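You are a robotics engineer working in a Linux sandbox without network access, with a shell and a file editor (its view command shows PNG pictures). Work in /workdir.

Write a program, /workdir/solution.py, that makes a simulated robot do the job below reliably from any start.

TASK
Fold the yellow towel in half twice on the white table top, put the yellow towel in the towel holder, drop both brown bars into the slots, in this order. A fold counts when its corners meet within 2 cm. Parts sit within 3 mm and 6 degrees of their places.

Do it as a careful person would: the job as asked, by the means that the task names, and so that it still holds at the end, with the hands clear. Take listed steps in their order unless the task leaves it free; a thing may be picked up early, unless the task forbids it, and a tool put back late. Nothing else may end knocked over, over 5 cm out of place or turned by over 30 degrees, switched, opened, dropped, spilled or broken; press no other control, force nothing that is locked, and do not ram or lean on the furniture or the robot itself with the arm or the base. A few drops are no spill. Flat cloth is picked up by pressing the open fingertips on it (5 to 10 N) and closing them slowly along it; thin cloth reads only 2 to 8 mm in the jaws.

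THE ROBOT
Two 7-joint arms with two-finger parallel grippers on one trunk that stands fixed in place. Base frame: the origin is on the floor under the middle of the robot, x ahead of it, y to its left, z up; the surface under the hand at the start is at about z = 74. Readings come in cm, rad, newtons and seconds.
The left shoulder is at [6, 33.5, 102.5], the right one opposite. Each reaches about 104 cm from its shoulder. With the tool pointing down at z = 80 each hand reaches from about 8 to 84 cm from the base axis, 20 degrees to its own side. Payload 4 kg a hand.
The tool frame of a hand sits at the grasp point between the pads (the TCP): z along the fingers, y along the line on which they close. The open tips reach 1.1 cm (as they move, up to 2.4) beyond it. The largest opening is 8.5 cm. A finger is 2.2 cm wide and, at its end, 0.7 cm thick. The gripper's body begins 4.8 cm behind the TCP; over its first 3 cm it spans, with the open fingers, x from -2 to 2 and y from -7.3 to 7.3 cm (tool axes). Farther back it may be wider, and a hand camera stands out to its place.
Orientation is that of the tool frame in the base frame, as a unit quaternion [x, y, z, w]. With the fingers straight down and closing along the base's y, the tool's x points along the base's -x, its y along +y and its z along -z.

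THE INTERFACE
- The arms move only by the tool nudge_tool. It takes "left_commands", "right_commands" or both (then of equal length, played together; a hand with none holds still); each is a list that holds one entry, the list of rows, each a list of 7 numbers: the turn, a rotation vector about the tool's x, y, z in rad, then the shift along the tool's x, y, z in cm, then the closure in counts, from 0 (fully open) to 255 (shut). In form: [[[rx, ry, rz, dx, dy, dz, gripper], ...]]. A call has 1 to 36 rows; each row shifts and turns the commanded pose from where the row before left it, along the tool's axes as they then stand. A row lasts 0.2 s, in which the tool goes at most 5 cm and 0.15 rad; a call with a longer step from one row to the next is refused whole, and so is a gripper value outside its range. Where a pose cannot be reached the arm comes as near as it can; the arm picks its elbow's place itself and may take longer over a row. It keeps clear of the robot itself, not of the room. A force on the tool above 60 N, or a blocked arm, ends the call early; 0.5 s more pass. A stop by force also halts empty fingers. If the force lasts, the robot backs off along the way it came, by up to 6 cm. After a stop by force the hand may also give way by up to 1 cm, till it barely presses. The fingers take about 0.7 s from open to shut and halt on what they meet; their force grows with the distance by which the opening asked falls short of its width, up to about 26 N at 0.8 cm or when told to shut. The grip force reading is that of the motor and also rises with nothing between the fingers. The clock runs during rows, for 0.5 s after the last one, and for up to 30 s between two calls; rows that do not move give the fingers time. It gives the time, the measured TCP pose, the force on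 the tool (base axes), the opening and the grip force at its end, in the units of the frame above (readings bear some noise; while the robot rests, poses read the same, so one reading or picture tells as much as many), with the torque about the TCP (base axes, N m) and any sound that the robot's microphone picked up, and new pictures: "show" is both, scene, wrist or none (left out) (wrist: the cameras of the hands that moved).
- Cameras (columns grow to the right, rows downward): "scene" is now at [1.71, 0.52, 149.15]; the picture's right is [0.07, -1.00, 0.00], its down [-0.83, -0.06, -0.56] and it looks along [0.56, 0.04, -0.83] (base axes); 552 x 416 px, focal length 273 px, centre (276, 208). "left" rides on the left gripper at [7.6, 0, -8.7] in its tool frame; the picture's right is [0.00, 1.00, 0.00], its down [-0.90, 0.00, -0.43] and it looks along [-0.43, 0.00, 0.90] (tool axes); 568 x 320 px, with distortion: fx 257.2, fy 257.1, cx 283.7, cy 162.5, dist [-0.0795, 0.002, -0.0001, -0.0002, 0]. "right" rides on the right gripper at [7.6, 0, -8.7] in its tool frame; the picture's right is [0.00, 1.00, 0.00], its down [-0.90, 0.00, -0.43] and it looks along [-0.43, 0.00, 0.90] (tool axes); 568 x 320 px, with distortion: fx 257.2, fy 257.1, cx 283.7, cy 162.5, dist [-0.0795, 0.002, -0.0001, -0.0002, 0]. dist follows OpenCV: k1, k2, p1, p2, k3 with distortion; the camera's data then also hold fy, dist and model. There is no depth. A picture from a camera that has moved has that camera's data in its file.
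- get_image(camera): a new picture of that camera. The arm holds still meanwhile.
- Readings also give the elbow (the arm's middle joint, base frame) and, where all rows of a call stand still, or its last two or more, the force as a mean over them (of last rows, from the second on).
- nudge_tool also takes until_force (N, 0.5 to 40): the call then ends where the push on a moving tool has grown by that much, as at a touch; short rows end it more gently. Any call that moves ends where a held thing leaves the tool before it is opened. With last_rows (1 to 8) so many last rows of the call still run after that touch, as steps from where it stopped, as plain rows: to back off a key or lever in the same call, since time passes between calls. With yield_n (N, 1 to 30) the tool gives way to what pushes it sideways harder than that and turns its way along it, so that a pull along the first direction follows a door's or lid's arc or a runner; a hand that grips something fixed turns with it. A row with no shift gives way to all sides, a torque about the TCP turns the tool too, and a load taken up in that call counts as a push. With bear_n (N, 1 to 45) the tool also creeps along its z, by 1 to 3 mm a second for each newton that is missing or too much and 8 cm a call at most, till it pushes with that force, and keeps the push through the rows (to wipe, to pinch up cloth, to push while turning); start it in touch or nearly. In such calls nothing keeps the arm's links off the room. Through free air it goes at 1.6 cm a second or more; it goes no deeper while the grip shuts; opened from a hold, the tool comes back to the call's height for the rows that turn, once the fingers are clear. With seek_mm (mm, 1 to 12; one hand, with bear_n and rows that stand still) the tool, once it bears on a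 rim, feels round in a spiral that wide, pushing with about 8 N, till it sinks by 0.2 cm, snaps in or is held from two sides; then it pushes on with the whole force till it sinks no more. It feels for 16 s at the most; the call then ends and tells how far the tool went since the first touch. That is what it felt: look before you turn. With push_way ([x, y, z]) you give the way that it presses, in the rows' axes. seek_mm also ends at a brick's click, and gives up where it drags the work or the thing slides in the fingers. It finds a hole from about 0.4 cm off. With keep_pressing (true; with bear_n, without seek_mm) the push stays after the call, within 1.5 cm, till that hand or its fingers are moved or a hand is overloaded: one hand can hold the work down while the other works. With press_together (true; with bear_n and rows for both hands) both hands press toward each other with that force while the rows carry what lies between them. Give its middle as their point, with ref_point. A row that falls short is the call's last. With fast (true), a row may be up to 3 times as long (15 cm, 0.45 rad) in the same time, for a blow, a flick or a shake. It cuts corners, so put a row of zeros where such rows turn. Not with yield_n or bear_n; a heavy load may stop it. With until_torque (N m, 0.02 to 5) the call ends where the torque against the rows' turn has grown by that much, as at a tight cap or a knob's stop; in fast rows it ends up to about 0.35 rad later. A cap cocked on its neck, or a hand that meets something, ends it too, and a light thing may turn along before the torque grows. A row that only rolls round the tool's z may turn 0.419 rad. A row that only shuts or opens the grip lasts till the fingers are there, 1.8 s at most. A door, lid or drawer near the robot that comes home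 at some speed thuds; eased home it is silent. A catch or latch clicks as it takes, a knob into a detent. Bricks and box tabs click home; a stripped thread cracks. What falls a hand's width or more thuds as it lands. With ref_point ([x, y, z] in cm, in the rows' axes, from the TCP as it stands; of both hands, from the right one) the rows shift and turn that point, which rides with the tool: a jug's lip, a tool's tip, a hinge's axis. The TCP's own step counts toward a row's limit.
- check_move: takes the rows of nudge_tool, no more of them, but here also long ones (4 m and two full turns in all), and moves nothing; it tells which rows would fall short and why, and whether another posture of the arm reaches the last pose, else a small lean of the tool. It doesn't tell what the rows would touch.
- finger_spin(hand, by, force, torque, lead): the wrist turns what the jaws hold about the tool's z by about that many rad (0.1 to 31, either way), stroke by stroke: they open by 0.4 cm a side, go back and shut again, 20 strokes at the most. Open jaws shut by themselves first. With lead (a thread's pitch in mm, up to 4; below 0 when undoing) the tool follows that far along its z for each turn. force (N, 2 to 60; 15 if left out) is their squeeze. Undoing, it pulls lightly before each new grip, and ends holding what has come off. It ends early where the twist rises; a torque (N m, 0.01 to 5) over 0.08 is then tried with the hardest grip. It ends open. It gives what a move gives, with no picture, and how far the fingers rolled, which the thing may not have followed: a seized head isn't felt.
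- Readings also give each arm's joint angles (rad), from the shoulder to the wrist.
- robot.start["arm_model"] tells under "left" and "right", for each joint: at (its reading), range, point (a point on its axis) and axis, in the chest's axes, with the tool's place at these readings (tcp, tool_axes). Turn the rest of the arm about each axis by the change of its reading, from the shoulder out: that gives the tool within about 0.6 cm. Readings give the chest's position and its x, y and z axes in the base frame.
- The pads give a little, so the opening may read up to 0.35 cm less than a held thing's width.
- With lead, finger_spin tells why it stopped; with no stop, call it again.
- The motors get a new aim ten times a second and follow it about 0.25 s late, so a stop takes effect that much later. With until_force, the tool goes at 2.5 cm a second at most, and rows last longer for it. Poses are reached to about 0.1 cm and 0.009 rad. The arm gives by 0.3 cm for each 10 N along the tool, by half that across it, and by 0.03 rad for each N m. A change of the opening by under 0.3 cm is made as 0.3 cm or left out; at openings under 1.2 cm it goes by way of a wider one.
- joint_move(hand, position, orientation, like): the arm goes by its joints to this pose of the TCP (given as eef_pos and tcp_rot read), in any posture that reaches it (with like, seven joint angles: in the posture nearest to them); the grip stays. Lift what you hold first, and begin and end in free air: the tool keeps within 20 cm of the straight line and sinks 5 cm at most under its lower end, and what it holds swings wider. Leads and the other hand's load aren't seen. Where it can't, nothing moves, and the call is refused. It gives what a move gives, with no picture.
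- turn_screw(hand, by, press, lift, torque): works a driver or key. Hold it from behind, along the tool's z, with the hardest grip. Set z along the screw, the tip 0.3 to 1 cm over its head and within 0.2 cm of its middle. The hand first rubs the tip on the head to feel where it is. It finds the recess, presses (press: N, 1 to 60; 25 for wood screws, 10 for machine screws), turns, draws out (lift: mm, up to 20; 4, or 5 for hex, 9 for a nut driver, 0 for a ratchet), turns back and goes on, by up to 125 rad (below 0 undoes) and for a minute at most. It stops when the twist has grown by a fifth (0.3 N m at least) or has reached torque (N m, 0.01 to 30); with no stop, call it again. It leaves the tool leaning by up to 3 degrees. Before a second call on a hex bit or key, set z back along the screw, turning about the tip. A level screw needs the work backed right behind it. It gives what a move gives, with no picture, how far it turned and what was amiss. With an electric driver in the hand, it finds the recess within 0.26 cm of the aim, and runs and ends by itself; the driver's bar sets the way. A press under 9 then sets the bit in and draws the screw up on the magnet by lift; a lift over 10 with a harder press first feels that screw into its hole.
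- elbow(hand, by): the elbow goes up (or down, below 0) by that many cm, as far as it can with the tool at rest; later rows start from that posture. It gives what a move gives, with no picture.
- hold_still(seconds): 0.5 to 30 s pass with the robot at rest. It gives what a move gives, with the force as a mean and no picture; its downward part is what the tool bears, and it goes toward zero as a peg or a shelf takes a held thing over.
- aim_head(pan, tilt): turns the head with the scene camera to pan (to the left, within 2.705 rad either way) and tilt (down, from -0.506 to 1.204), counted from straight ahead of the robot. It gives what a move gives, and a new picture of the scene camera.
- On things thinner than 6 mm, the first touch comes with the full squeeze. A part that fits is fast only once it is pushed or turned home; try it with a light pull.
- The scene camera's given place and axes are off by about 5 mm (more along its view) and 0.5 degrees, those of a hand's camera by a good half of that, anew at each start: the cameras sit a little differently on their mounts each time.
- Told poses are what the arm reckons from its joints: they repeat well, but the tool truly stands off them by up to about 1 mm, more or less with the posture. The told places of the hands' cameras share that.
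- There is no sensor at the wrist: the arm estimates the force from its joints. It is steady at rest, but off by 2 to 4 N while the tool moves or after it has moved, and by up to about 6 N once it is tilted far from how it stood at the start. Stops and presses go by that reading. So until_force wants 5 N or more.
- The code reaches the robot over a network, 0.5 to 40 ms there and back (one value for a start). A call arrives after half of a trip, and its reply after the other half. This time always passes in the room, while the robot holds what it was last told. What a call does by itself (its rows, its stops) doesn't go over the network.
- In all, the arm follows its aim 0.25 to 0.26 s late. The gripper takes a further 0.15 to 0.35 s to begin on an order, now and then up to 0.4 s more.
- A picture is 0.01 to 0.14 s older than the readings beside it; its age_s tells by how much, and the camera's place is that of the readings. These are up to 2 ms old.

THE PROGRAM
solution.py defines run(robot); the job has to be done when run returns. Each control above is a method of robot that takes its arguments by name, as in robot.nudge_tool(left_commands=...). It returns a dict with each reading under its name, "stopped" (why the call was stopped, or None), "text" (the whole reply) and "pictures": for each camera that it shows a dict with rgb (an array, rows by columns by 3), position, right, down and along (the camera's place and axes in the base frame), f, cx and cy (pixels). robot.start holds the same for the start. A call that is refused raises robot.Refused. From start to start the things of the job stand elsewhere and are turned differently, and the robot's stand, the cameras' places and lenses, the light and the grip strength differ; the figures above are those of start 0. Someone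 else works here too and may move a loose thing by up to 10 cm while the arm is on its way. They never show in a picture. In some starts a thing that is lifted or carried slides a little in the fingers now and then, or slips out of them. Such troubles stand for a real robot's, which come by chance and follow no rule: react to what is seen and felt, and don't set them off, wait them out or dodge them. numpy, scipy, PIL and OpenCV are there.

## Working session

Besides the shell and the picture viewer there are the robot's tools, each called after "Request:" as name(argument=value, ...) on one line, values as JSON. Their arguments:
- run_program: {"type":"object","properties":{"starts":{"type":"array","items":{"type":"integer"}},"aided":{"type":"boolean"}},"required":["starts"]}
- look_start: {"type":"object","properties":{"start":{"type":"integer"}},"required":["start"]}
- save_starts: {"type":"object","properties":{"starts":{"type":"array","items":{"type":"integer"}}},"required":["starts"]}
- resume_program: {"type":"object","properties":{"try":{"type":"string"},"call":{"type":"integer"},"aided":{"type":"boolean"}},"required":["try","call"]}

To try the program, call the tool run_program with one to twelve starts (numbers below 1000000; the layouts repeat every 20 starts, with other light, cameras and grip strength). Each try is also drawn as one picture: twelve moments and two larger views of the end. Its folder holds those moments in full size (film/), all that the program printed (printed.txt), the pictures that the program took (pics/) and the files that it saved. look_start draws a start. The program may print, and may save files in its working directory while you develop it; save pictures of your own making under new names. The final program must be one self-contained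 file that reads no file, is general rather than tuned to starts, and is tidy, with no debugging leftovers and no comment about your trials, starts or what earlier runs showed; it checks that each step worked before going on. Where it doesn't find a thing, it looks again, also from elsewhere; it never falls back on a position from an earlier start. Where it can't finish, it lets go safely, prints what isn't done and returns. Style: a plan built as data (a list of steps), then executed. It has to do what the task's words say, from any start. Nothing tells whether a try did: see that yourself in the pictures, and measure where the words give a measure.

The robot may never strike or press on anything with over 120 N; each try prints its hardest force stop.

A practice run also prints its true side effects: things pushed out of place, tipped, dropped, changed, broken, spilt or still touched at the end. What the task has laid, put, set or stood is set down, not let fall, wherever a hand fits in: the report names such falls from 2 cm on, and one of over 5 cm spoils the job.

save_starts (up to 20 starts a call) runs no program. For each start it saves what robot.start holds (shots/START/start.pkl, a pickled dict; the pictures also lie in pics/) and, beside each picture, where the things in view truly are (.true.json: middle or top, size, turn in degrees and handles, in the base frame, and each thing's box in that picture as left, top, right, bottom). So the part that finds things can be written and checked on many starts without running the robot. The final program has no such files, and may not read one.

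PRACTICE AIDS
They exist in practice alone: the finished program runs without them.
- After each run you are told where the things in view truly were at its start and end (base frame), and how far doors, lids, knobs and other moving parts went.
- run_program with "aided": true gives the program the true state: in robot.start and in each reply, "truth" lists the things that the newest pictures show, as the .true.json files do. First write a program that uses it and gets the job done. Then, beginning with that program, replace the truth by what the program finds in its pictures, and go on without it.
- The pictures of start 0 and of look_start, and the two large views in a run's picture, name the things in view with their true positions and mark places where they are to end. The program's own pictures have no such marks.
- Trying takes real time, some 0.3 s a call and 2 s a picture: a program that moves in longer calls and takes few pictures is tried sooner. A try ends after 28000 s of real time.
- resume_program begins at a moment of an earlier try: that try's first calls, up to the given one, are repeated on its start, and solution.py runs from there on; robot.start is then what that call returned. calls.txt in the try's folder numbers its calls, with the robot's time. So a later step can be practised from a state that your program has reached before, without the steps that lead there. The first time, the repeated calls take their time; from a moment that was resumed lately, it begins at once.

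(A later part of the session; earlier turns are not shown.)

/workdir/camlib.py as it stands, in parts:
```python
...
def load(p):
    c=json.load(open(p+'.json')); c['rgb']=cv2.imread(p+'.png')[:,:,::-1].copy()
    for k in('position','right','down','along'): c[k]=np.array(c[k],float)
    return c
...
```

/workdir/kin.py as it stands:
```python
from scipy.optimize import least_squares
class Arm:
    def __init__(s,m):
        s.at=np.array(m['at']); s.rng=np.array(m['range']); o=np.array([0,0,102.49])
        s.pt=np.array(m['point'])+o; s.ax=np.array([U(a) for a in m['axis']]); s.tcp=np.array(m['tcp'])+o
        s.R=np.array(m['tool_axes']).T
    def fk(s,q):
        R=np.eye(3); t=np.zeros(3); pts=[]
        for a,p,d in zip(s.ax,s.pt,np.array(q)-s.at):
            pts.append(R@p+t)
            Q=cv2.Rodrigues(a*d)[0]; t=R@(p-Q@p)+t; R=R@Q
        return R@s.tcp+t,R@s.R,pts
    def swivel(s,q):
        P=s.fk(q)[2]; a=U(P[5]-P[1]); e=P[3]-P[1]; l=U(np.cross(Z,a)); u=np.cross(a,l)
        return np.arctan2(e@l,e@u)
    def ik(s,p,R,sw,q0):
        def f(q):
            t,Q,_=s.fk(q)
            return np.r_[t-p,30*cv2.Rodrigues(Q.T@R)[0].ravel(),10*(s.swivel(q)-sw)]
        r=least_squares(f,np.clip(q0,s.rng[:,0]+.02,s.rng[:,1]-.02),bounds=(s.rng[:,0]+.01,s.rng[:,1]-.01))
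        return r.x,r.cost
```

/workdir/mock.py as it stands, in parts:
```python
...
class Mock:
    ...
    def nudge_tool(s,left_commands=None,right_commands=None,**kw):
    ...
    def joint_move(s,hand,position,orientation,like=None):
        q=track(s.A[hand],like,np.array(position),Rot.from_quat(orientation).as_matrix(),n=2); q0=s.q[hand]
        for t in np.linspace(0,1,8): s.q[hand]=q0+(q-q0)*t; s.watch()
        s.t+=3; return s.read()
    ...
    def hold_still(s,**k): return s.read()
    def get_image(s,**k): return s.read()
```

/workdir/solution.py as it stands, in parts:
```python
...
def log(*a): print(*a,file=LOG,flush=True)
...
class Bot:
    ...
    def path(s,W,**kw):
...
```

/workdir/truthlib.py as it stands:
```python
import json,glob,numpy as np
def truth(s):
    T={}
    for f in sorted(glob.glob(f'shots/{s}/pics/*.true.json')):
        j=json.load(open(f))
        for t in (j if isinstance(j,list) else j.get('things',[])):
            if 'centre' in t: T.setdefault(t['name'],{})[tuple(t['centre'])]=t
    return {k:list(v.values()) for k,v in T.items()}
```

```bash
cd /workdir && python3 - <<'EOF'
import pickle,numpy as np
from truthlib import truth
for s in range(20):
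    r=pickle.load(open(f'shots/{s}/start.pkl','rb')); T=truth(s)
    if s==0: print([k for k in r]); print(np.round(r['arm_model']['left']['point'],1), r['arm_model']['left']['range'])
    print(s,r['chest position'],r['head pan, tilt'],np.round(r['left_eef_pos']),np.round(r['right_eef_pos']),T['towel holder'][0]['centre'][:2],T['yellow towel'][0]['centre'][:2],[(b['centre'][:2],b['yaw']) for b in T['holder bar']])
EOF
cat fitik.py | head -30; grep -h -i "stopped\|reach" runs/01[123]_*/log.txt | cut -c1-150 | sort | uniq -c | sort -rn | head
```

```text
['stopped', 'text', 't', 'left_eef_pos', 'left_tcp_rot', 'left_force', 'left_torque', 'left_finger_gap', 'left_grasp_force', 'left_joint angles', 'left_elbow', 'right_eef_pos', 'right_tcp_rot', 'right_force', 'right_torque', 'right_finger_gap', 'right_grasp_force', 'right_joint angles', 'right_elbow', 'chest position', 'chest axes', 'head pan, tilt', 'pictures', 'arm_model']
[[  6.   33.  -12.8]
 [  6.   33.5   0. ]
 [ 14.2  34.7  19.3]
 [ 22.2  34.6  38.8]
 [ 40.6  25.4  35.5]
 [ 50.1  21.   33.8]
 [ 50.1  21.   17. ]] [[-3.05433, 3.05433], [-2.19911, 2.19911], [-3.05433, 3.05433], [0.03491, 2.53073], [-3.05433, 3.05433], [-2.04204, 2.04204], [-3.05433, 3.05433]]
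0 [-0.02, -0.01, 102.49] [0.07, 0.974] [ 50.  21. 105.] [ 51. -20. 100.] [59.0, 35.5] [60.0, -1.5] [([58.5, -27.9], -179.0), ([60.3, -37.7], 179.0)]
1 [0.01, -0.0, 102.47] [-0.065, 1.201] [52. 16. 99.] [ 53. -33.  99.] [39.0, 30.5] [43.3, -4.2] [([51.8, -33.0], 176.0), ([38.9, -39.4], 176.0)]
2 [-0.03, -0.01, 102.48] [0.134, 1.201] [ 50.  20. 100.] [ 48. -25. 108.] [39.0, 35.5] [40.0, -1.5] [([54.0, -26.9], -176.0), ([37.5, -38.5], 171.0)]
3 [-0.01, 0.02, 102.47] [0.171, 0.82] [49. 23. 98.] [ 44. -13. 105.] [54.0, 40.5] [60.8, 4.1] [([55.6, -23.9], 179.0), ([51.8, -32.0], 176.0)]
4 [0.01, 0.0, 102.5] [0.096, 1.065] [ 44.  14. 105.] [ 51. -27. 101.] [44.0, 30.5] [45.0, -6.5] [([41.3, -28.9], 180.0), ([40.6, -39.3], 151.0)]
5 [0.0, 0.01, 102.48] [0.213, 1.021] [ 48.  26. 106.] [ 45.  -8. 108.] [49.0, 40.5] [50.0, 3.5] [([42.3, -20.3], -175.0), ([54.1, -27.4], -167.0)]
6 [-0.01, 0.0, 102.48] [0.103, 1.037] [51. 19. 98.] [ 49. -23. 102.] [49.0, 35.5] [50.0, -1.5] [([43.8, -25.8], 174.0), ([51.7, -37.3], 157.0)]
7 [0.02, -0.02, 102.46] [-0.124, 1.002] [ 54.   8. 102.] [ 53. -36.  99.] [54.0, 25.5] [53.7, -10.5] [([57.7, -40.4], -177.0), ([55.8, -47.4], -11.0)]
8 [-0.0, 0.01, 102.48] [-0.023, 1.201] [52. 17. 98.] [ 52. -35. 101.] [44.0, 30.5] [45.0, -6.5] [([45.9, -32.8], 1.0), ([51.3, -44.0], 168.0)]
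9 [-0.0, 0.02, 102.46] [0.106, 1.079] [ 45.  10. 105.] [ 54. -35.  98.] [44.0, 30.5] [43.0, -4.9] [([38.5, -34.3], -172.0), ([43.5, -41.4], -4.0)]
10 [0.0, -0.0, 102.48] [-0.031, 0.932] [ 37.   4. 103.] [ 50. -32. 104.] [49.0, 25.5] [49.3, -10.2] [([46.4, -37.8], -172.0), ([46.1, -45.5], -175.0)]
11 [0.01, -0.01, 102.48] [0.093, 0.965] [ 44.  14. 105.] [ 48. -25. 105.] [54.0, 35.5] [55.0, -1.5] [([62.4, -27.2], -172.0), ([55.7, -37.3], -10.0)]
12 [-0.0, 0.02, 102.49] [0.218, 1.103] [ 50.  21. 102.] [ 51. -19. 102.] [54.0, 40.5] [55.0, 3.5] [([62.2, -23.7], 174.0), ([50.9, -30.8], 169.0)]
13 [0.01, 0.01, 102.47] [0.017, 0.99] [ 45.  10. 106.] [ 47. -27. 105.] [49.0, 30.5] [55.1, -5.0] [([43.9, -32.1], 178.0), ([52.3, -42.3], 153.0)]
14 [0.01, 0.02, 102.48] [0.168, 0.909] [ 42.  19. 109.] [ 41. -20. 108.] [49.0, 35.5] [55.0, -1.2] [([47.3, -28.1], -175.0), ([59.0, -37.7], 164.0)]
15 [-0.0, -0.0, 102.48] [0.237, 0.984] [ 48.  25. 104.] [ 45. -11. 104.] [49.0, 40.5] [53.8, 6.5] [([49.8, -19.5], -179.0), ([53.5, -28.3], 12.0)]
16 [0.0, -0.01, 102.47] [0.105, 1.019] [ 48.  26. 101.] [ 50. -21. 100.] [44.0, 35.5] [43.5, 0.1] [([53.2, -25.1], 180.0), ([56.6, -37.9], 20.0)]
17 [0.0, -0.01, 102.47] [0.099, 1.016] [ 52.  17. 104.] [ 51. -18. 102.] [44.0, 35.5] [51.5, -1.2] [([52.3, -28.3], 177.0), ([44.3, -38.2], 167.0)]
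18 [0.01, -0.01, 102.49] [-0.218, 1.161] [ 50.  31. 101.] [ 45.  -9. 109.] [39.0, 40.5] [38.2, 4.9] [([48.7, -23.0], 176.0), ([47.7, -30.1], -177.0)]
19 [0.0, 0.0, 102.49] [0.005, 0.967] [ 45.  10. 105.] [ 54. -32.  99.] [54.0, 30.5] [51.5, -7.7] [([63.5, -36.1], 171.0), ([63.6, -43.4], -178.0)]
import pickle,numpy as np,glob
exec(open('lib0.py').read().replace("open('log.txt','w')","None")); exec(open('kin.py').read())
def jac(A,q):
    R=np.eye(3); t=np.zeros(3); ax=[];pts=[]
    for a,p,d in zip(A.ax,A.pt,np.array(q)-A.at):
        pts.append(R@p+t); ax.append(R@a)
        Q=cv2.Rodrigues(a*d)[0]; t=R@(p-Q@p)+t; R=R@Q
    P=R@A.tcp+t; ax=np.array(ax)
    return P,R@A.R,np.vstack([np.cross(ax,P-np.array(pts)).T,ax.T])
def track(A,q,p1,R1,n=12,W=np.ones(7)):
    q=np.array(q,float); p0,R0,_=jac(A,q); rv=Rot.from_matrix(R0.T@R1).as_rotvec()
    for t in np.linspace(0,1,n+1)[1:]:
        for _ in range(2):
            p,R,J=jac(A,q); e=np.r_[p0+(p1-p0)*t-p,Rot.from_matrix(R0@Rv(rv*t)@R.T).as_rotvec()]
            q+=W*(J.T@np.linalg.solve(J*W@J.T+1e-6*np.eye(6),e))
    return q
if __name__=='__main__':
  for s in (1,5,10,12,19):
    h=pickle.load(open(f'runs/011_start{s}/hist.pkl','rb')); st=pickle.load(open(f'shots/{s}/start.pkl','rb'))
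    for hand in('left','right'):
        A=Arm(st['arm_model'][hand]); o=[]
        for (t0,a),(t1,b) in zip(h,h[1:]):
            if not any(k in t1 for k in('lift','over','laid','up')): continue
            q0,q1=a[hand+'_joint angles'],b[hand+'_joint angles']; p1,R1,_=A.fk(q1)
            s0=np.degrees(A.swivel(q0)); o.append('%.0f/%.0f'%(np.degrees(A.swivel(q1))-s0,np.degrees(A.swivel(track(A,q0,p1,R1)))-s0))
        print(s,hand[0],' '.join(o))
      4      left hand out of reach, approached as far as the arm can: row 5 (row 5: the arm would meet the other arm; short by 1.1 cm and 0.017 rad)
      3      left hand out of reach, approached as far as the arm can: row 8 (row 8: the arm would meet the other arm; short by 0.3 cm and 0.087 rad)
      3      left hand out of reach, approached as far as the arm can: row 4 (row 4: the arm would meet the other arm; short by 1.1 cm and 0.017 rad)
      3      left hand out of reach, approached as far as the arm can: row 4 (row 4: the arm would meet the other arm; short by 1.0 cm and 0.0 rad)
      3      left hand out of reach, approached as far as the arm can: row 3 (row 3: the arm would meet the other arm; short by 1.0 cm and 0.0 rad)
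      2     STOP stopped in row 15 (right hand): the arm was blocked (upper arm on the 
      2      right hand out of reach, approached as far as the arm can: row 1 (row 1: joint 6, 7 at its end (1 is at the shoulder); short by 1.5 cm and 0.122 
      2      right hand out of reach, approached as far as the arm can: row 1 (row 1: joint 6, 7 at its end (1 is at the shoulder); short by 1.0 cm and 0.122 
      2      right hand out of reach, approached as far as the arm can: row 1 (row 1: joint 6, 7 at its end (1 is at the shoulder); short by 0.7 cm and 0.122 
      2      left hand out of reach, approached as far as the arm can: row 8 (row 8: the arm would meet the other arm; short by 0.2 cm and 0.087 rad)
```

```bash
cd /workdir && cat > src/a_base.py <<'EOF'
"""Folds the yellow towel twice, lays it in the towel holder and sets both bars into the holder's slots.

Lengths are in cm, angles in rad, places in the robot's base frame.
"""
from collections import namedtuple
from functools import cached_property

import cv2
import numpy as np
from scipy.ndimage import gaussian_filter1d
from scipy.optimize import least_squares
from scipy.spatial.transform import Rotation

X, Y, Z = np.eye(3)
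QUARTER = np.pi / 2
HANDS = ("left", "right")

TABLE = 74.0
TOWEL_WIDTH, TOWEL_LENGTH = 30.0, 42.0
HOLDER_SIZE = (30.6, 23.6)
HOLDER_FLOOR, HOLDER_RIM, SLOT_BOTTOM, SLOT_TOP = TABLE + 0.8, TABLE + 3.0, TABLE + 4.0, TABLE + 6.0
SLOT_OFFSET = 5.8
BAR_LENGTH, BAR_WIDTH, BAR_HEIGHT = 24.2, 1.8, 2.0

Place = namedtuple("Place", "middle angle")
Pose = namedtuple("Pose", "point axes gap")


class Trouble(Exception):
    """Something did not come out as planned."""


def require(condition, complaint):
    if not condition:
        raise Trouble(complaint)


# ---------------------------------------------------------------- geometry

def unit(v):
    return v / np.linalg.norm(v)


def turn(vector):
    return cv2.Rodrigues(np.asarray(vector, float))[0]


def turn_between(axes, goal):
    return Rotation.from_matrix(axes.T @ goal).as_rotvec()


def way(angle):
    return np.array([np.cos(angle), np.sin(angle), 0.0])


def heading(v):
    return np.arctan2(v[1], v[0])


def at(point, z):
    return np.array([point[0], point[1], z], float)


def apart(a, b):
    return np.hypot(a[0] - b[0], a[1] - b[1])


def steps(count):
    return np.linspace(0, 1, count + 1)[1:]


def eased(count):
    return (1 - np.cos(np.pi * steps(count))) / 2


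def blend(a, b, share):
    return a + (b - a) * share

EOF
cat > src/b_view.py <<'EOF'

# ---------------------------------------------------------------- pictures

MOUNT_PLAY = np.array([0.005] * 3 + [0.3] * 3)


class View:
    """A picture and its camera. `mount` corrects the camera's pose: a turn and a shift in its own axes."""

    def __init__(self, picture, mount=np.zeros(6)):
        self.picture, self.mount = picture, mount
        axes = np.column_stack([picture[k] for k in ("right", "down", "along")])
        self.axes = axes @ turn(mount[:3])
        self.eye = np.array(picture["position"]) + axes @ mount[3:]
        self.focal = np.array([picture["f"], picture.get("fy", picture["f"])])
        self.centre = np.array([picture["cx"], picture["cy"]])
        self.dist = np.array(picture.get("dist", np.zeros(5)), float)

    def remounted(self, mount):
        view = View(self.picture, mount)
        view.balanced = self.balanced
        return view

    def bend(self, flat):
        r2 = np.minimum((flat ** 2).sum(-1, keepdims=True), 3.0)
        return 1 + self.dist[0] * r2 + self.dist[1] * r2 ** 2

    def pixels(self, points):
        local = (points - self.eye) @ self.axes
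        flat = local[..., :2] / np.maximum(local[..., 2:], 1e-3)
        return flat * self.bend(flat) * self.focal + self.centre

    def on_plane(self, pixels, z):
        flat = bent = (pixels - self.centre) / self.focal
        for _ in range(12):
            flat = bent / self.bend(flat)
        rays = flat @ self.axes[:, :2].T + self.axes[:, 2]
        return self.eye + rays * ((z - self.eye[2]) / rays[..., 2])[..., None]

    @cached_property
    def balanced(self):
        """The picture in units of the table's white, with NaN on the black fingers."""
        rgb = np.asarray(self.picture["rgb"], np.float32) + 4
        soft = cv2.blur(rgb, (7, 7))
        red, yellow, light = hues(soft)
        grey = (abs(red) < 0.15) & (abs(red + yellow) < 0.22) & (soft.max(-1) < 250)
        grey &= light > np.percentile(light, 75) - 0.6
        white = np.median(soft[grey], 0) if grey.sum() > 200 else np.full(3, np.percentile(soft, 90))
        red, _, light = hues(soft / white)
        black = cv2.morphologyEx(np.uint8((light < -1.2) & (red < 0.1)), cv2.MORPH_OPEN, disc(3))
        return np.where(cv2.dilate(black, disc(9))[..., None], np.nan, rgb / white).astype(np.float32)

    def colours(self, points):
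        uv = self.pixels(points).astype(np.float32)
        return cv2.remap(self.balanced, uv[..., 0], uv[..., 1], cv2.INTER_LINEAR, borderValue=(np.nan,) * 3)


def hues(rgb):
    """Redness, yellowness and lightness; the first two hardly change in a shadow."""
    r, g, b = np.moveaxis(np.log(rgb), -1, 0)
    return r - g, g - b, g


def disc(radius):
    return cv2.getStructuringElement(cv2.MORPH_ELLIPSE, (2 * int(radius) + 1,) * 2)


def grid(middle, half, step):
    ticks = np.arange(-half, half, step)
    return middle + ticks[:, None, None] * X + ticks[None, :, None] * Y


def cloth_mask(rgb, step):
    """The towel's yellow checks, with the pale stripes between them filled in."""
    red, yellow, _ = hues(rgb)
    checks = cv2.morphologyEx(np.uint8((yellow > 0.55) & (yellow > 2 * red)), cv2.MORPH_OPEN, disc(0.25 / step))
    return cv2.morphologyEx(checks, cv2.MORPH_CLOSE, np.ones((int(2.4 / step) | 1,) * 2, np.uint8))

EOF
cat > src/c_find.py <<'EOF'

# ---------------------------------------------------------------- finding the towel

def spot_towel(view):
    """The rough middle of the largest patch of yellow cloth, or None."""
    step = 0.4
    points = grid(at((60, 0), TABLE), 60, step)
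    count, labels, stats, _ = cv2.connectedComponentsWithStats(cloth_mask(view.colours(points), step))
    if count < 2 or stats[1:, cv2.CC_STAT_AREA].max() * step ** 2 < 100:
        return None
    return points[labels == 1 + stats[1:, cv2.CC_STAT_AREA].argmax()].mean(0)


def towel_corners(view, near, z):
    """The corners of the towel's outline (far left, near left, near right, far right), or None."""
    step = 0.15
    points = grid(at(near, z), 38, step)
    rgb = view.colours(points)
    red, yellow, _ = hues(cv2.blur(rgb, (3, 3)))
    hemmed = cv2.dilate(cloth_mask(rgb, step), disc(1.6 / step)) & (yellow > 0.14) & (yellow > red)
    contours, _ = cv2.findContours(cv2.morphologyEx(hemmed, cv2.MORPH_CLOSE, disc(0.7 / step)),
                                   cv2.RETR_EXTERNAL, cv2.CHAIN_APPROX_NONE)
    if not contours:
        return None
    columns, rows = max(contours, key=cv2.contourArea)[:, 0].T
    border = np.float32(points[rows, columns, :2])
    middle, size, degrees = cv2.minAreaRect(border)
    angle = (np.radians(degrees) + np.pi / 4) % QUARTER - np.pi / 4
    seen = cv2.dilate(np.uint8(np.isnan(red)), disc(1.0 / step))[rows, columns] == 0
    local = (border - middle) @ turn(Z * angle)[:2, :2]
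    slack = abs(local).max(0) - abs(local)
    lines = []
    for axis, sign in ((0, 1), (1, 1), (0, -1), (1, -1)):
        side = seen & (sign * local[:, axis] > 0) & (slack[:, axis] < slack[:, 1 - axis] - 1)
        if side.sum() * step < 4:
            return None
        dx, dy, x, y = cv2.fitLine(border[side], cv2.DIST_L1, 0, 0.001, 0.001).ravel()
        lines.append([dy, -dx, dx * y - dy * x])
    corners = np.cross(lines, np.roll(lines, -1, 0))
    return np.array([at(c[:2] / c[2], TABLE) for c in corners])


def side_lengths(corners):
    """Lengths of the left, near, right and far sides."""
    return np.linalg.norm(corners - np.roll(corners, -1, 0), axis=1)


def cloth_outside(view, corners):
    """The area of yellow cloth that shows well outside an outline."""
    step = 0.3
    points = grid(corners.mean(0), 34, step)
    inward = np.cross(Z, np.roll(corners, -1, 0) - corners) / side_lengths(corners)[:, None]
    outside = ((points[..., None, :] - corners) * inward).sum(-1).min(-1) < -2.0
    return (cloth_mask(view.colours(points), step) & outside).sum() * step ** 2


# ---------------------------------------------------------------- finding the holder and the bars

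Side = namedtuple("Side", "normal distance spans")
Shape = namedtuple("Shape", "height sides tone")


def wood_tone(rgb):
    return np.where(hues(rgb)[1] > 0.6, np.nan, rgb[..., 0] - rgb[..., 2])


def bar_tone(rgb):
    return rgb[..., 0] - 1.5 * rgb[..., 2]


HOLDER = Shape(HOLDER_RIM - TABLE,
               [Side(s * X, HOLDER_SIZE[0] / 2, [(-11.3, 11.3)]) for s in (1, -1)]
               + [Side(s * Y, HOLDER_SIZE[1] / 2, [(-14.8, -9.5), (-2.0, 2.0), (9.5, 14.8)]) for s in (1, -1)],
               wood_tone)
BAR = Shape(BAR_HEIGHT,
            [Side(s * X, BAR_LENGTH / 2, [(-0.2, 0.2)]) for s in (1, -1)]
            + [Side(s * Y, BAR_WIDTH / 2, [(-10.3, 10.3)]) for s in (1, -1)],
            bar_tone)


def best_box(mask, points, size, margin, angles):
    """The score and the place of the box that best covers a mask and has a clear margin round it."""
    step = points[1, 0, 0] - points[0, 0, 0]
    reach = int((np.hypot(*size) / 2 + margin) / step) + 1
    u, v = np.mgrid[-reach:reach + 1, -reach:reach + 1] * step
    best = (-np.inf, None)
    for angle in angles:
        c, s, _ = way(angle)
        out = np.maximum(abs(u * c + v * s) - size[0] / 2, abs(v * c - u * s) - size[1] / 2)
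        inside, ring = out <= 0, (out > 0) & (out <= margin)
        score = cv2.filter2D(mask, -1, inside / inside.sum() - ring / ring.sum(), borderType=cv2.BORDER_CONSTANT)
        if score.max() > best[0]:
            best = (score.max(), Place(at(points[np.unravel_index(score.argmax(), score.shape)], TABLE), angle))
    return best


def spot_holder(view, near, radius):
    """The holder's rough place, or None."""
    step = 0.5
    points = grid(at(near, HOLDER_RIM - 1), radius + 20, step)
    rgb = view.colours(points)
    red, yellow, _ = hues(rgb)
    wood = (yellow > 0.16) & (red > 0.04) & (red < yellow)
    mask = np.float32(np.select([np.isnan(red), cloth_mask(rgb, step) > 0], [0.4, 0.5], wood))
    score, place = best_box(mask, points, HOLDER_SIZE, 2.0, np.radians(np.arange(-45, 46, 3)))
    return place if score > 0.3 else None


def spot_bars(view, near, radius, z=TABLE):
    """The rough places of the bars that lie at this height, the clearest first."""
    points = grid(at(near, z + BAR_HEIGHT / 2), radius + 14, 0.4)
    red, yellow, light = hues(view.colours(points))
    mask = np.float32(np.where(np.isnan(red), 0.3, (red > 0.1) & (red > 0.9 * yellow) & (light < -0.45)))
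    places = []
    for _ in range(2):
        score, place = best_box(mask, points, (BAR_LENGTH - 0.7, BAR_WIDTH + 0.6), 1.6, np.radians(np.arange(-90, 90, 3)))
        if score < 0.45:
            break
        places.append(Place(at(place.middle, z), place.angle))
        local = abs((points - place.middle) @ turn(Z * place.angle))
        mask[(local[..., 0] < BAR_LENGTH / 2 + 2) & (local[..., 1] < 2)] = 0
    return places


def edge_marks(view, shape, place, reach):
    """Where the outline of an upright shape shows in a view, near its place: rows of (column, row, z, side)."""
    across = np.arange(-reach - 0.3, reach + 0.3, 0.02)
    marks = []
    for index, side in enumerate(shape.sides):
        normal = turn(Z * place.angle) @ side.normal
        foot = place.middle + normal * side.distance
        level = foot if (view.eye - foot) @ normal > 0 else foot + Z * shape.height
        along = np.concatenate([np.linspace(a, b, int((b - a) / 0.3) + 4) for a, b in side.spans])
        edge = level + np.outer(along, np.cross(Z, normal))
        profile = shape.tone(view.colours(edge[:, None] + across[:, None] * normal))
        drop = np.nan_to_num(-gaussian_filter1d(profile, 5, axis=1, order=1)[:, 15:-15])
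        good = np.isfinite(profile).all(1) & (drop.max(1) > 0.004)
        pixels = view.pixels(edge + np.outer(across[15 + drop.argmax(1)], normal))[good]
        marks.append(np.column_stack([pixels, np.tile([level[2], index], (len(pixels), 1))]))
    return np.vstack(marks)


def fit_shape(views, shape, guess, calibrate=False):
    """Slides and turns a shape till its outline lies on the edges in the views of one camera.

    With `calibrate` the camera's mount is fitted too. Returns the place, the mount and, for each side,
    the number of edge marks that agree with them.
    """
    normals = np.array([side.normal for side in shape.sides])
    distances = np.array([side.distance for side in shape.sides])

    def unpack(p):
        return Place(at(p, guess.middle[2]), p[2]), (p[3:] if calibrate else views[0].mount)

    def gaps(p):
        place, mount = unpack(p)
        points = np.vstack([v.remounted(mount).on_plane(m[:, :2], m[:, 2]) for v, m in zip(views, marks)])
        return ((points - place.middle) @ turn(Z * place.angle) * normals[owners]).sum(1) - distances[owners]

    prior = fitted = np.r_[guess.middle[:2], guess.angle, np.zeros(6 if calibrate else 0)]
    play = np.r_[3, 3, 0.3, MOUNT_PLAY][:len(prior)]
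    for reach in (1.4, 0.6, 0.3):
        place, mount = unpack(fitted)
        marks = [edge_marks(v.remounted(mount), shape, place, reach) for v in views]
        owners = np.concatenate([m[:, 3] for m in marks]).astype(int)
        for loss, scale in (("soft_l1", reach / 3), ("cauchy", reach / 5)):
            fitted = least_squares(lambda p: np.r_[gaps(p), 0.05 * (p - prior) / play], fitted,
                                   x_scale=play, loss=loss, f_scale=scale).x
    return (*unpack(fitted), np.bincount(owners[abs(gaps(fitted)) < 0.15], minlength=len(shape.sides)))


def measure_holder(view, near):
    """The holder's exact place, or None."""
    guess = spot_holder(view, near, 14)
    if guess is None:
        return None
    place, _, support = fit_shape([view], HOLDER, guess)
    return place if min(support[:2].sum(), support[2:].sum()) >= 20 else None


def measure_bar(view, near):
    """The exact place of the bar nearest to a point, or None."""
    guesses = spot_bars(view, near, 12, near[2])
    if not guesses:
        return None
    place, _, support = fit_shape([view], BAR, min(guesses, key=lambda g: apart(g.middle, near)))
    return place if support[2:].min() >= 15 else None

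EOF
cat > src/d_rig.py <<'EOF'

# ---------------------------------------------------------------- moving the arms

DOWN = np.diag([-1.0, 1.0, -1.0])
SHOULDER = {"left": np.array([6.0, 33.5, 102.5]), "right": np.array([6.0, -33.5, 102.5])}
SWIVEL = {"left": np.radians(22), "right": np.radians(-30)}     # the left elbow leans in, away from the wall
WRIST_TO_TIP, WRIST_REACH = 33.35, 71.0
OPEN = 8.5


def tip_depth(gap):
    """How far the fingertips reach beyond the TCP at this opening."""
    return 2.4 - 5.715 * (1 - np.sqrt(1 - (gap / 11.43 - 0.1045) ** 2))


def tip_pose(hand, tip, yaw, gap, tilt=np.zeros(3), level=False):
    """Fingers down with their tips at a point, leaning as far as the reach needs.

    With `level` the hand leans only about the jaws' line, so that both fingertips stay at one height.
    """
    upright = turn(tilt) @ turn(Z * yaw) @ DOWN
    about = unit(np.cross(upright[:, 2], tip - SHOULDER[hand]))
    if level:
        about = upright[:, 1] * np.sign(upright[:, 1] @ about)
    for lean in np.radians(np.arange(0, 60, 0.25)):
        axes = turn(about * lean) @ upright
        if np.linalg.norm(tip - WRIST_TO_TIP * axes[:, 2] - SHOULDER[hand]) <= WRIST_REACH:
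            break
    return Pose(tip - axes[:, 2] * tip_depth(gap), axes, gap)


class Arm:
    """The kinematics of one arm, used to choose its posture."""

    def __init__(self, model, chest):
        self.zero, self.limits = np.array(model["at"]), np.array(model["range"])
        self.pivots, self.tcp = np.array(model["point"]) + chest, np.array(model["tcp"]) + chest
        self.joint_axes, self.tool_axes = np.array(model["axis"]), np.array(model["tool_axes"]).T

    def forward(self, joints):
        """The TCP, the tool's axes and the elbow's swivel about the line from shoulder to wrist."""
        axes, shift, pivots = np.eye(3), np.zeros(3), []
        for axis, pivot, angle in zip(self.joint_axes, self.pivots, joints - self.zero):
            pivots.append(axes @ pivot + shift)
            joint = turn(unit(axis) * angle)
            shift, axes = axes @ (pivot - joint @ pivot) + shift, axes @ joint
        line, elbow = unit(pivots[5] - pivots[1]), pivots[3] - pivots[1]
        left = unit(np.cross(Z, line))
        return axes @ self.tcp + shift, axes @ self.tool_axes, np.arctan2(elbow @ left, elbow @ np.cross(line, left))

    def joints_for(self, pose, swivel, guess):
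        def misfit(joints):
            point, axes, now = self.forward(joints)
            return np.r_[point - pose.point, 30 * turn_between(axes, pose.axes), 10 * (now - swivel)]

        low, high = self.limits.T
        return least_squares(misfit, np.clip(guess, low + 0.05, high - 0.05), bounds=(low + 0.01, high - 0.01)).x


class Rig:
    """The robot's controls, in terms of poses in the base frame."""

    def __init__(self, robot):
        self.robot, self.state = robot, robot.start
        self.arms = {h: Arm(robot.start["arm_model"][h], np.array(robot.start["chest position"])) for h in HANDS}
        self.mounts = {camera: np.zeros(6) for camera in (*HANDS, "scene")}

    def gap(self, hand):
        return self.state[hand + "_finger_gap"]

    def pose(self, hand, gap):
        """Where the hand is now, with this opening."""
        axes = Rotation.from_quat(self.state[hand + "_tcp_rot"]).as_matrix()
        return Pose(np.array(self.state[hand + "_eef_pos"], float), axes, gap)

    def tip(self, hand):
        point, axes, gap = self.pose(hand, self.gap(hand))
        return point + axes[:, 2] * tip_depth(min(gap, OPEN))

    def follow(self, path, stride=3.0, **options):
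        """Goes through waypoints, each a dict of hand to Pose, in one row or more to each.

        Returns True if `until_force` ended the move at a touch.
        """
        now = {hand: self.pose(hand, None) for hand in path[0]}
        rows = []
        for goal in path:
            legs = {h: (goal[h].point - now[h].point, turn_between(now[h].axes, goal[h].axes)) for h in now}
            count = max(1, *(int(np.ceil(max(np.linalg.norm(s) / stride, np.linalg.norm(t) / 0.12))) for s, t in legs.values()))
            rows += [{h: Pose(now[h].point + s * share, now[h].axes @ turn(t * share), goal[h].gap)
                      for h, (s, t) in legs.items()} for share in steps(count)]
            now = goal
        for first in range(0, len(rows), 36):
            part = rows[first:first + 36]
            self.state = self.robot.nudge_tool(**{h + "_commands": [self.commands(h, part)] for h in now}, **options)
            stopped = self.state["stopped"]
            if stopped and "until_force" in options:
                return True
            require(not stopped, stopped)
            require(options or all(np.linalg.norm(self.pose(h, None).point - part[-1][h].point) < 1.5 for h in now),
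                    "a hand fell short of its pose")
        return False

    def commands(self, hand, rows):
        commands, before = [], self.pose(hand, None)
        for pose in (row[hand] for row in rows):
            closure = np.clip(255 * (1 - pose.gap / OPEN), 0, 255)
            command = np.r_[turn_between(before.axes, pose.axes), (pose.point - before.point) @ before.axes, closure]
            commands.append(np.round(command, 5).tolist())
            before = pose
        return commands

    def move(self, goal, stride=4.0, **options):
        return self.follow([goal], stride, **options)

    def fingers(self, hands, gaps, **options):
        self.follow([{hand: self.pose(hand, gap) for hand in hands} for gap in gaps], **options)

    def shift(self, hands, offset, gap, stride=1.5, **options):
        poses = {hand: self.pose(hand, gap) for hand in hands}
        return self.move({hand: p._replace(point=p.point + offset) for hand, p in poses.items()}, stride, **options)

    def seat(self, hand, tip, yaw, gap=OPEN):
        """Goes through free air to a pose, in the posture with the elbow up and the wrist wound to `yaw`."""
        pose = tip_pose(hand, tip, yaw, gap)
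        bearing = heading(tip - SHOULDER[hand])
        guess = [-bearing, 0.8, 0, 1.2, 0, 1.1, (np.pi if hand == "left" else -np.pi) - yaw + bearing]
        self.state = self.robot.joint_move(
            hand=hand, position=pose.point.tolist(), orientation=Rotation.from_matrix(pose.axes).as_quat().tolist(),
            like=self.arms[hand].joints_for(pose, SWIVEL[hand], guess).tolist())
        require(not self.state["stopped"], self.state["stopped"])
        if abs(self.gap(hand) - gap) > 1:
            self.fingers([hand], [gap])

    def raise_elbow(self, hand):
        try:
            self.state = self.robot.elbow(hand=hand, by=15)
        except self.robot.Refused:
            pass

    def look(self, camera):
        self.state = self.robot.hold_still(seconds=0.5)
        return View(self.robot.get_image(camera=camera)["pictures"][camera], self.mounts[camera])

EOF
sed -n 1,12p runs/013_start7/calls.txt; grep -n "get_image" runs/00[2-9]*/solution.py | head -3; python3 - <<'EOF'
import pickle
h=pickle.load(open('/workdir/runs/013_start7/hist.pkl','rb'))
for t,r in h[:40]: print(t,r['stopped'],end=' | ')
EOF
```

```text
1 6.7 s joint_move
2 16.2 s joint_move
3 17.9 s nudge_tool
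4 19.5 s nudge_tool
5 21.6 s nudge_tool
6 29.4 s nudge_tool
7 32.1 s nudge_tool
8 37.6 s nudge_tool
9 45.2 s nudge_tool
10 46.8 s nudge_tool
11 48.7 s nudge_tool
12 50.5 s nudge_tool
runs/002_start0/solution.py:39:        r=robot.get_image(camera=c); P.append(r['pictures'][c]); 
runs/009_start0/solution.py:241:    b.last={**b.last,**robot.get_image(camera='scene')}
runs/009_start0/solution.py:253:    p,R=b.pose('left'); jm(b,A,'left',p+Z*3,R,-30,b.last['left_joint angles'][6]); b.last={**b.last,**robot.get_image(camera='scene')}; rep(b,'swivel')
seat None | closed None | F1 lift None | F1 over None | F1 laid None | F1 up None | seat None | closed None | F2 lift None | F2 over None | F2 laid None | F2 up None | bear None | closed None | T1 lift None | T1 over None | T1 laid None | T1 up None | bear None | closed None | T2 lift None | T2 over None | T2 laid None | T2 up None | bear None | closed None | T3 lift None | T3 mid None | T3 over None | T3 laid None | T3 up None | end None | 
```

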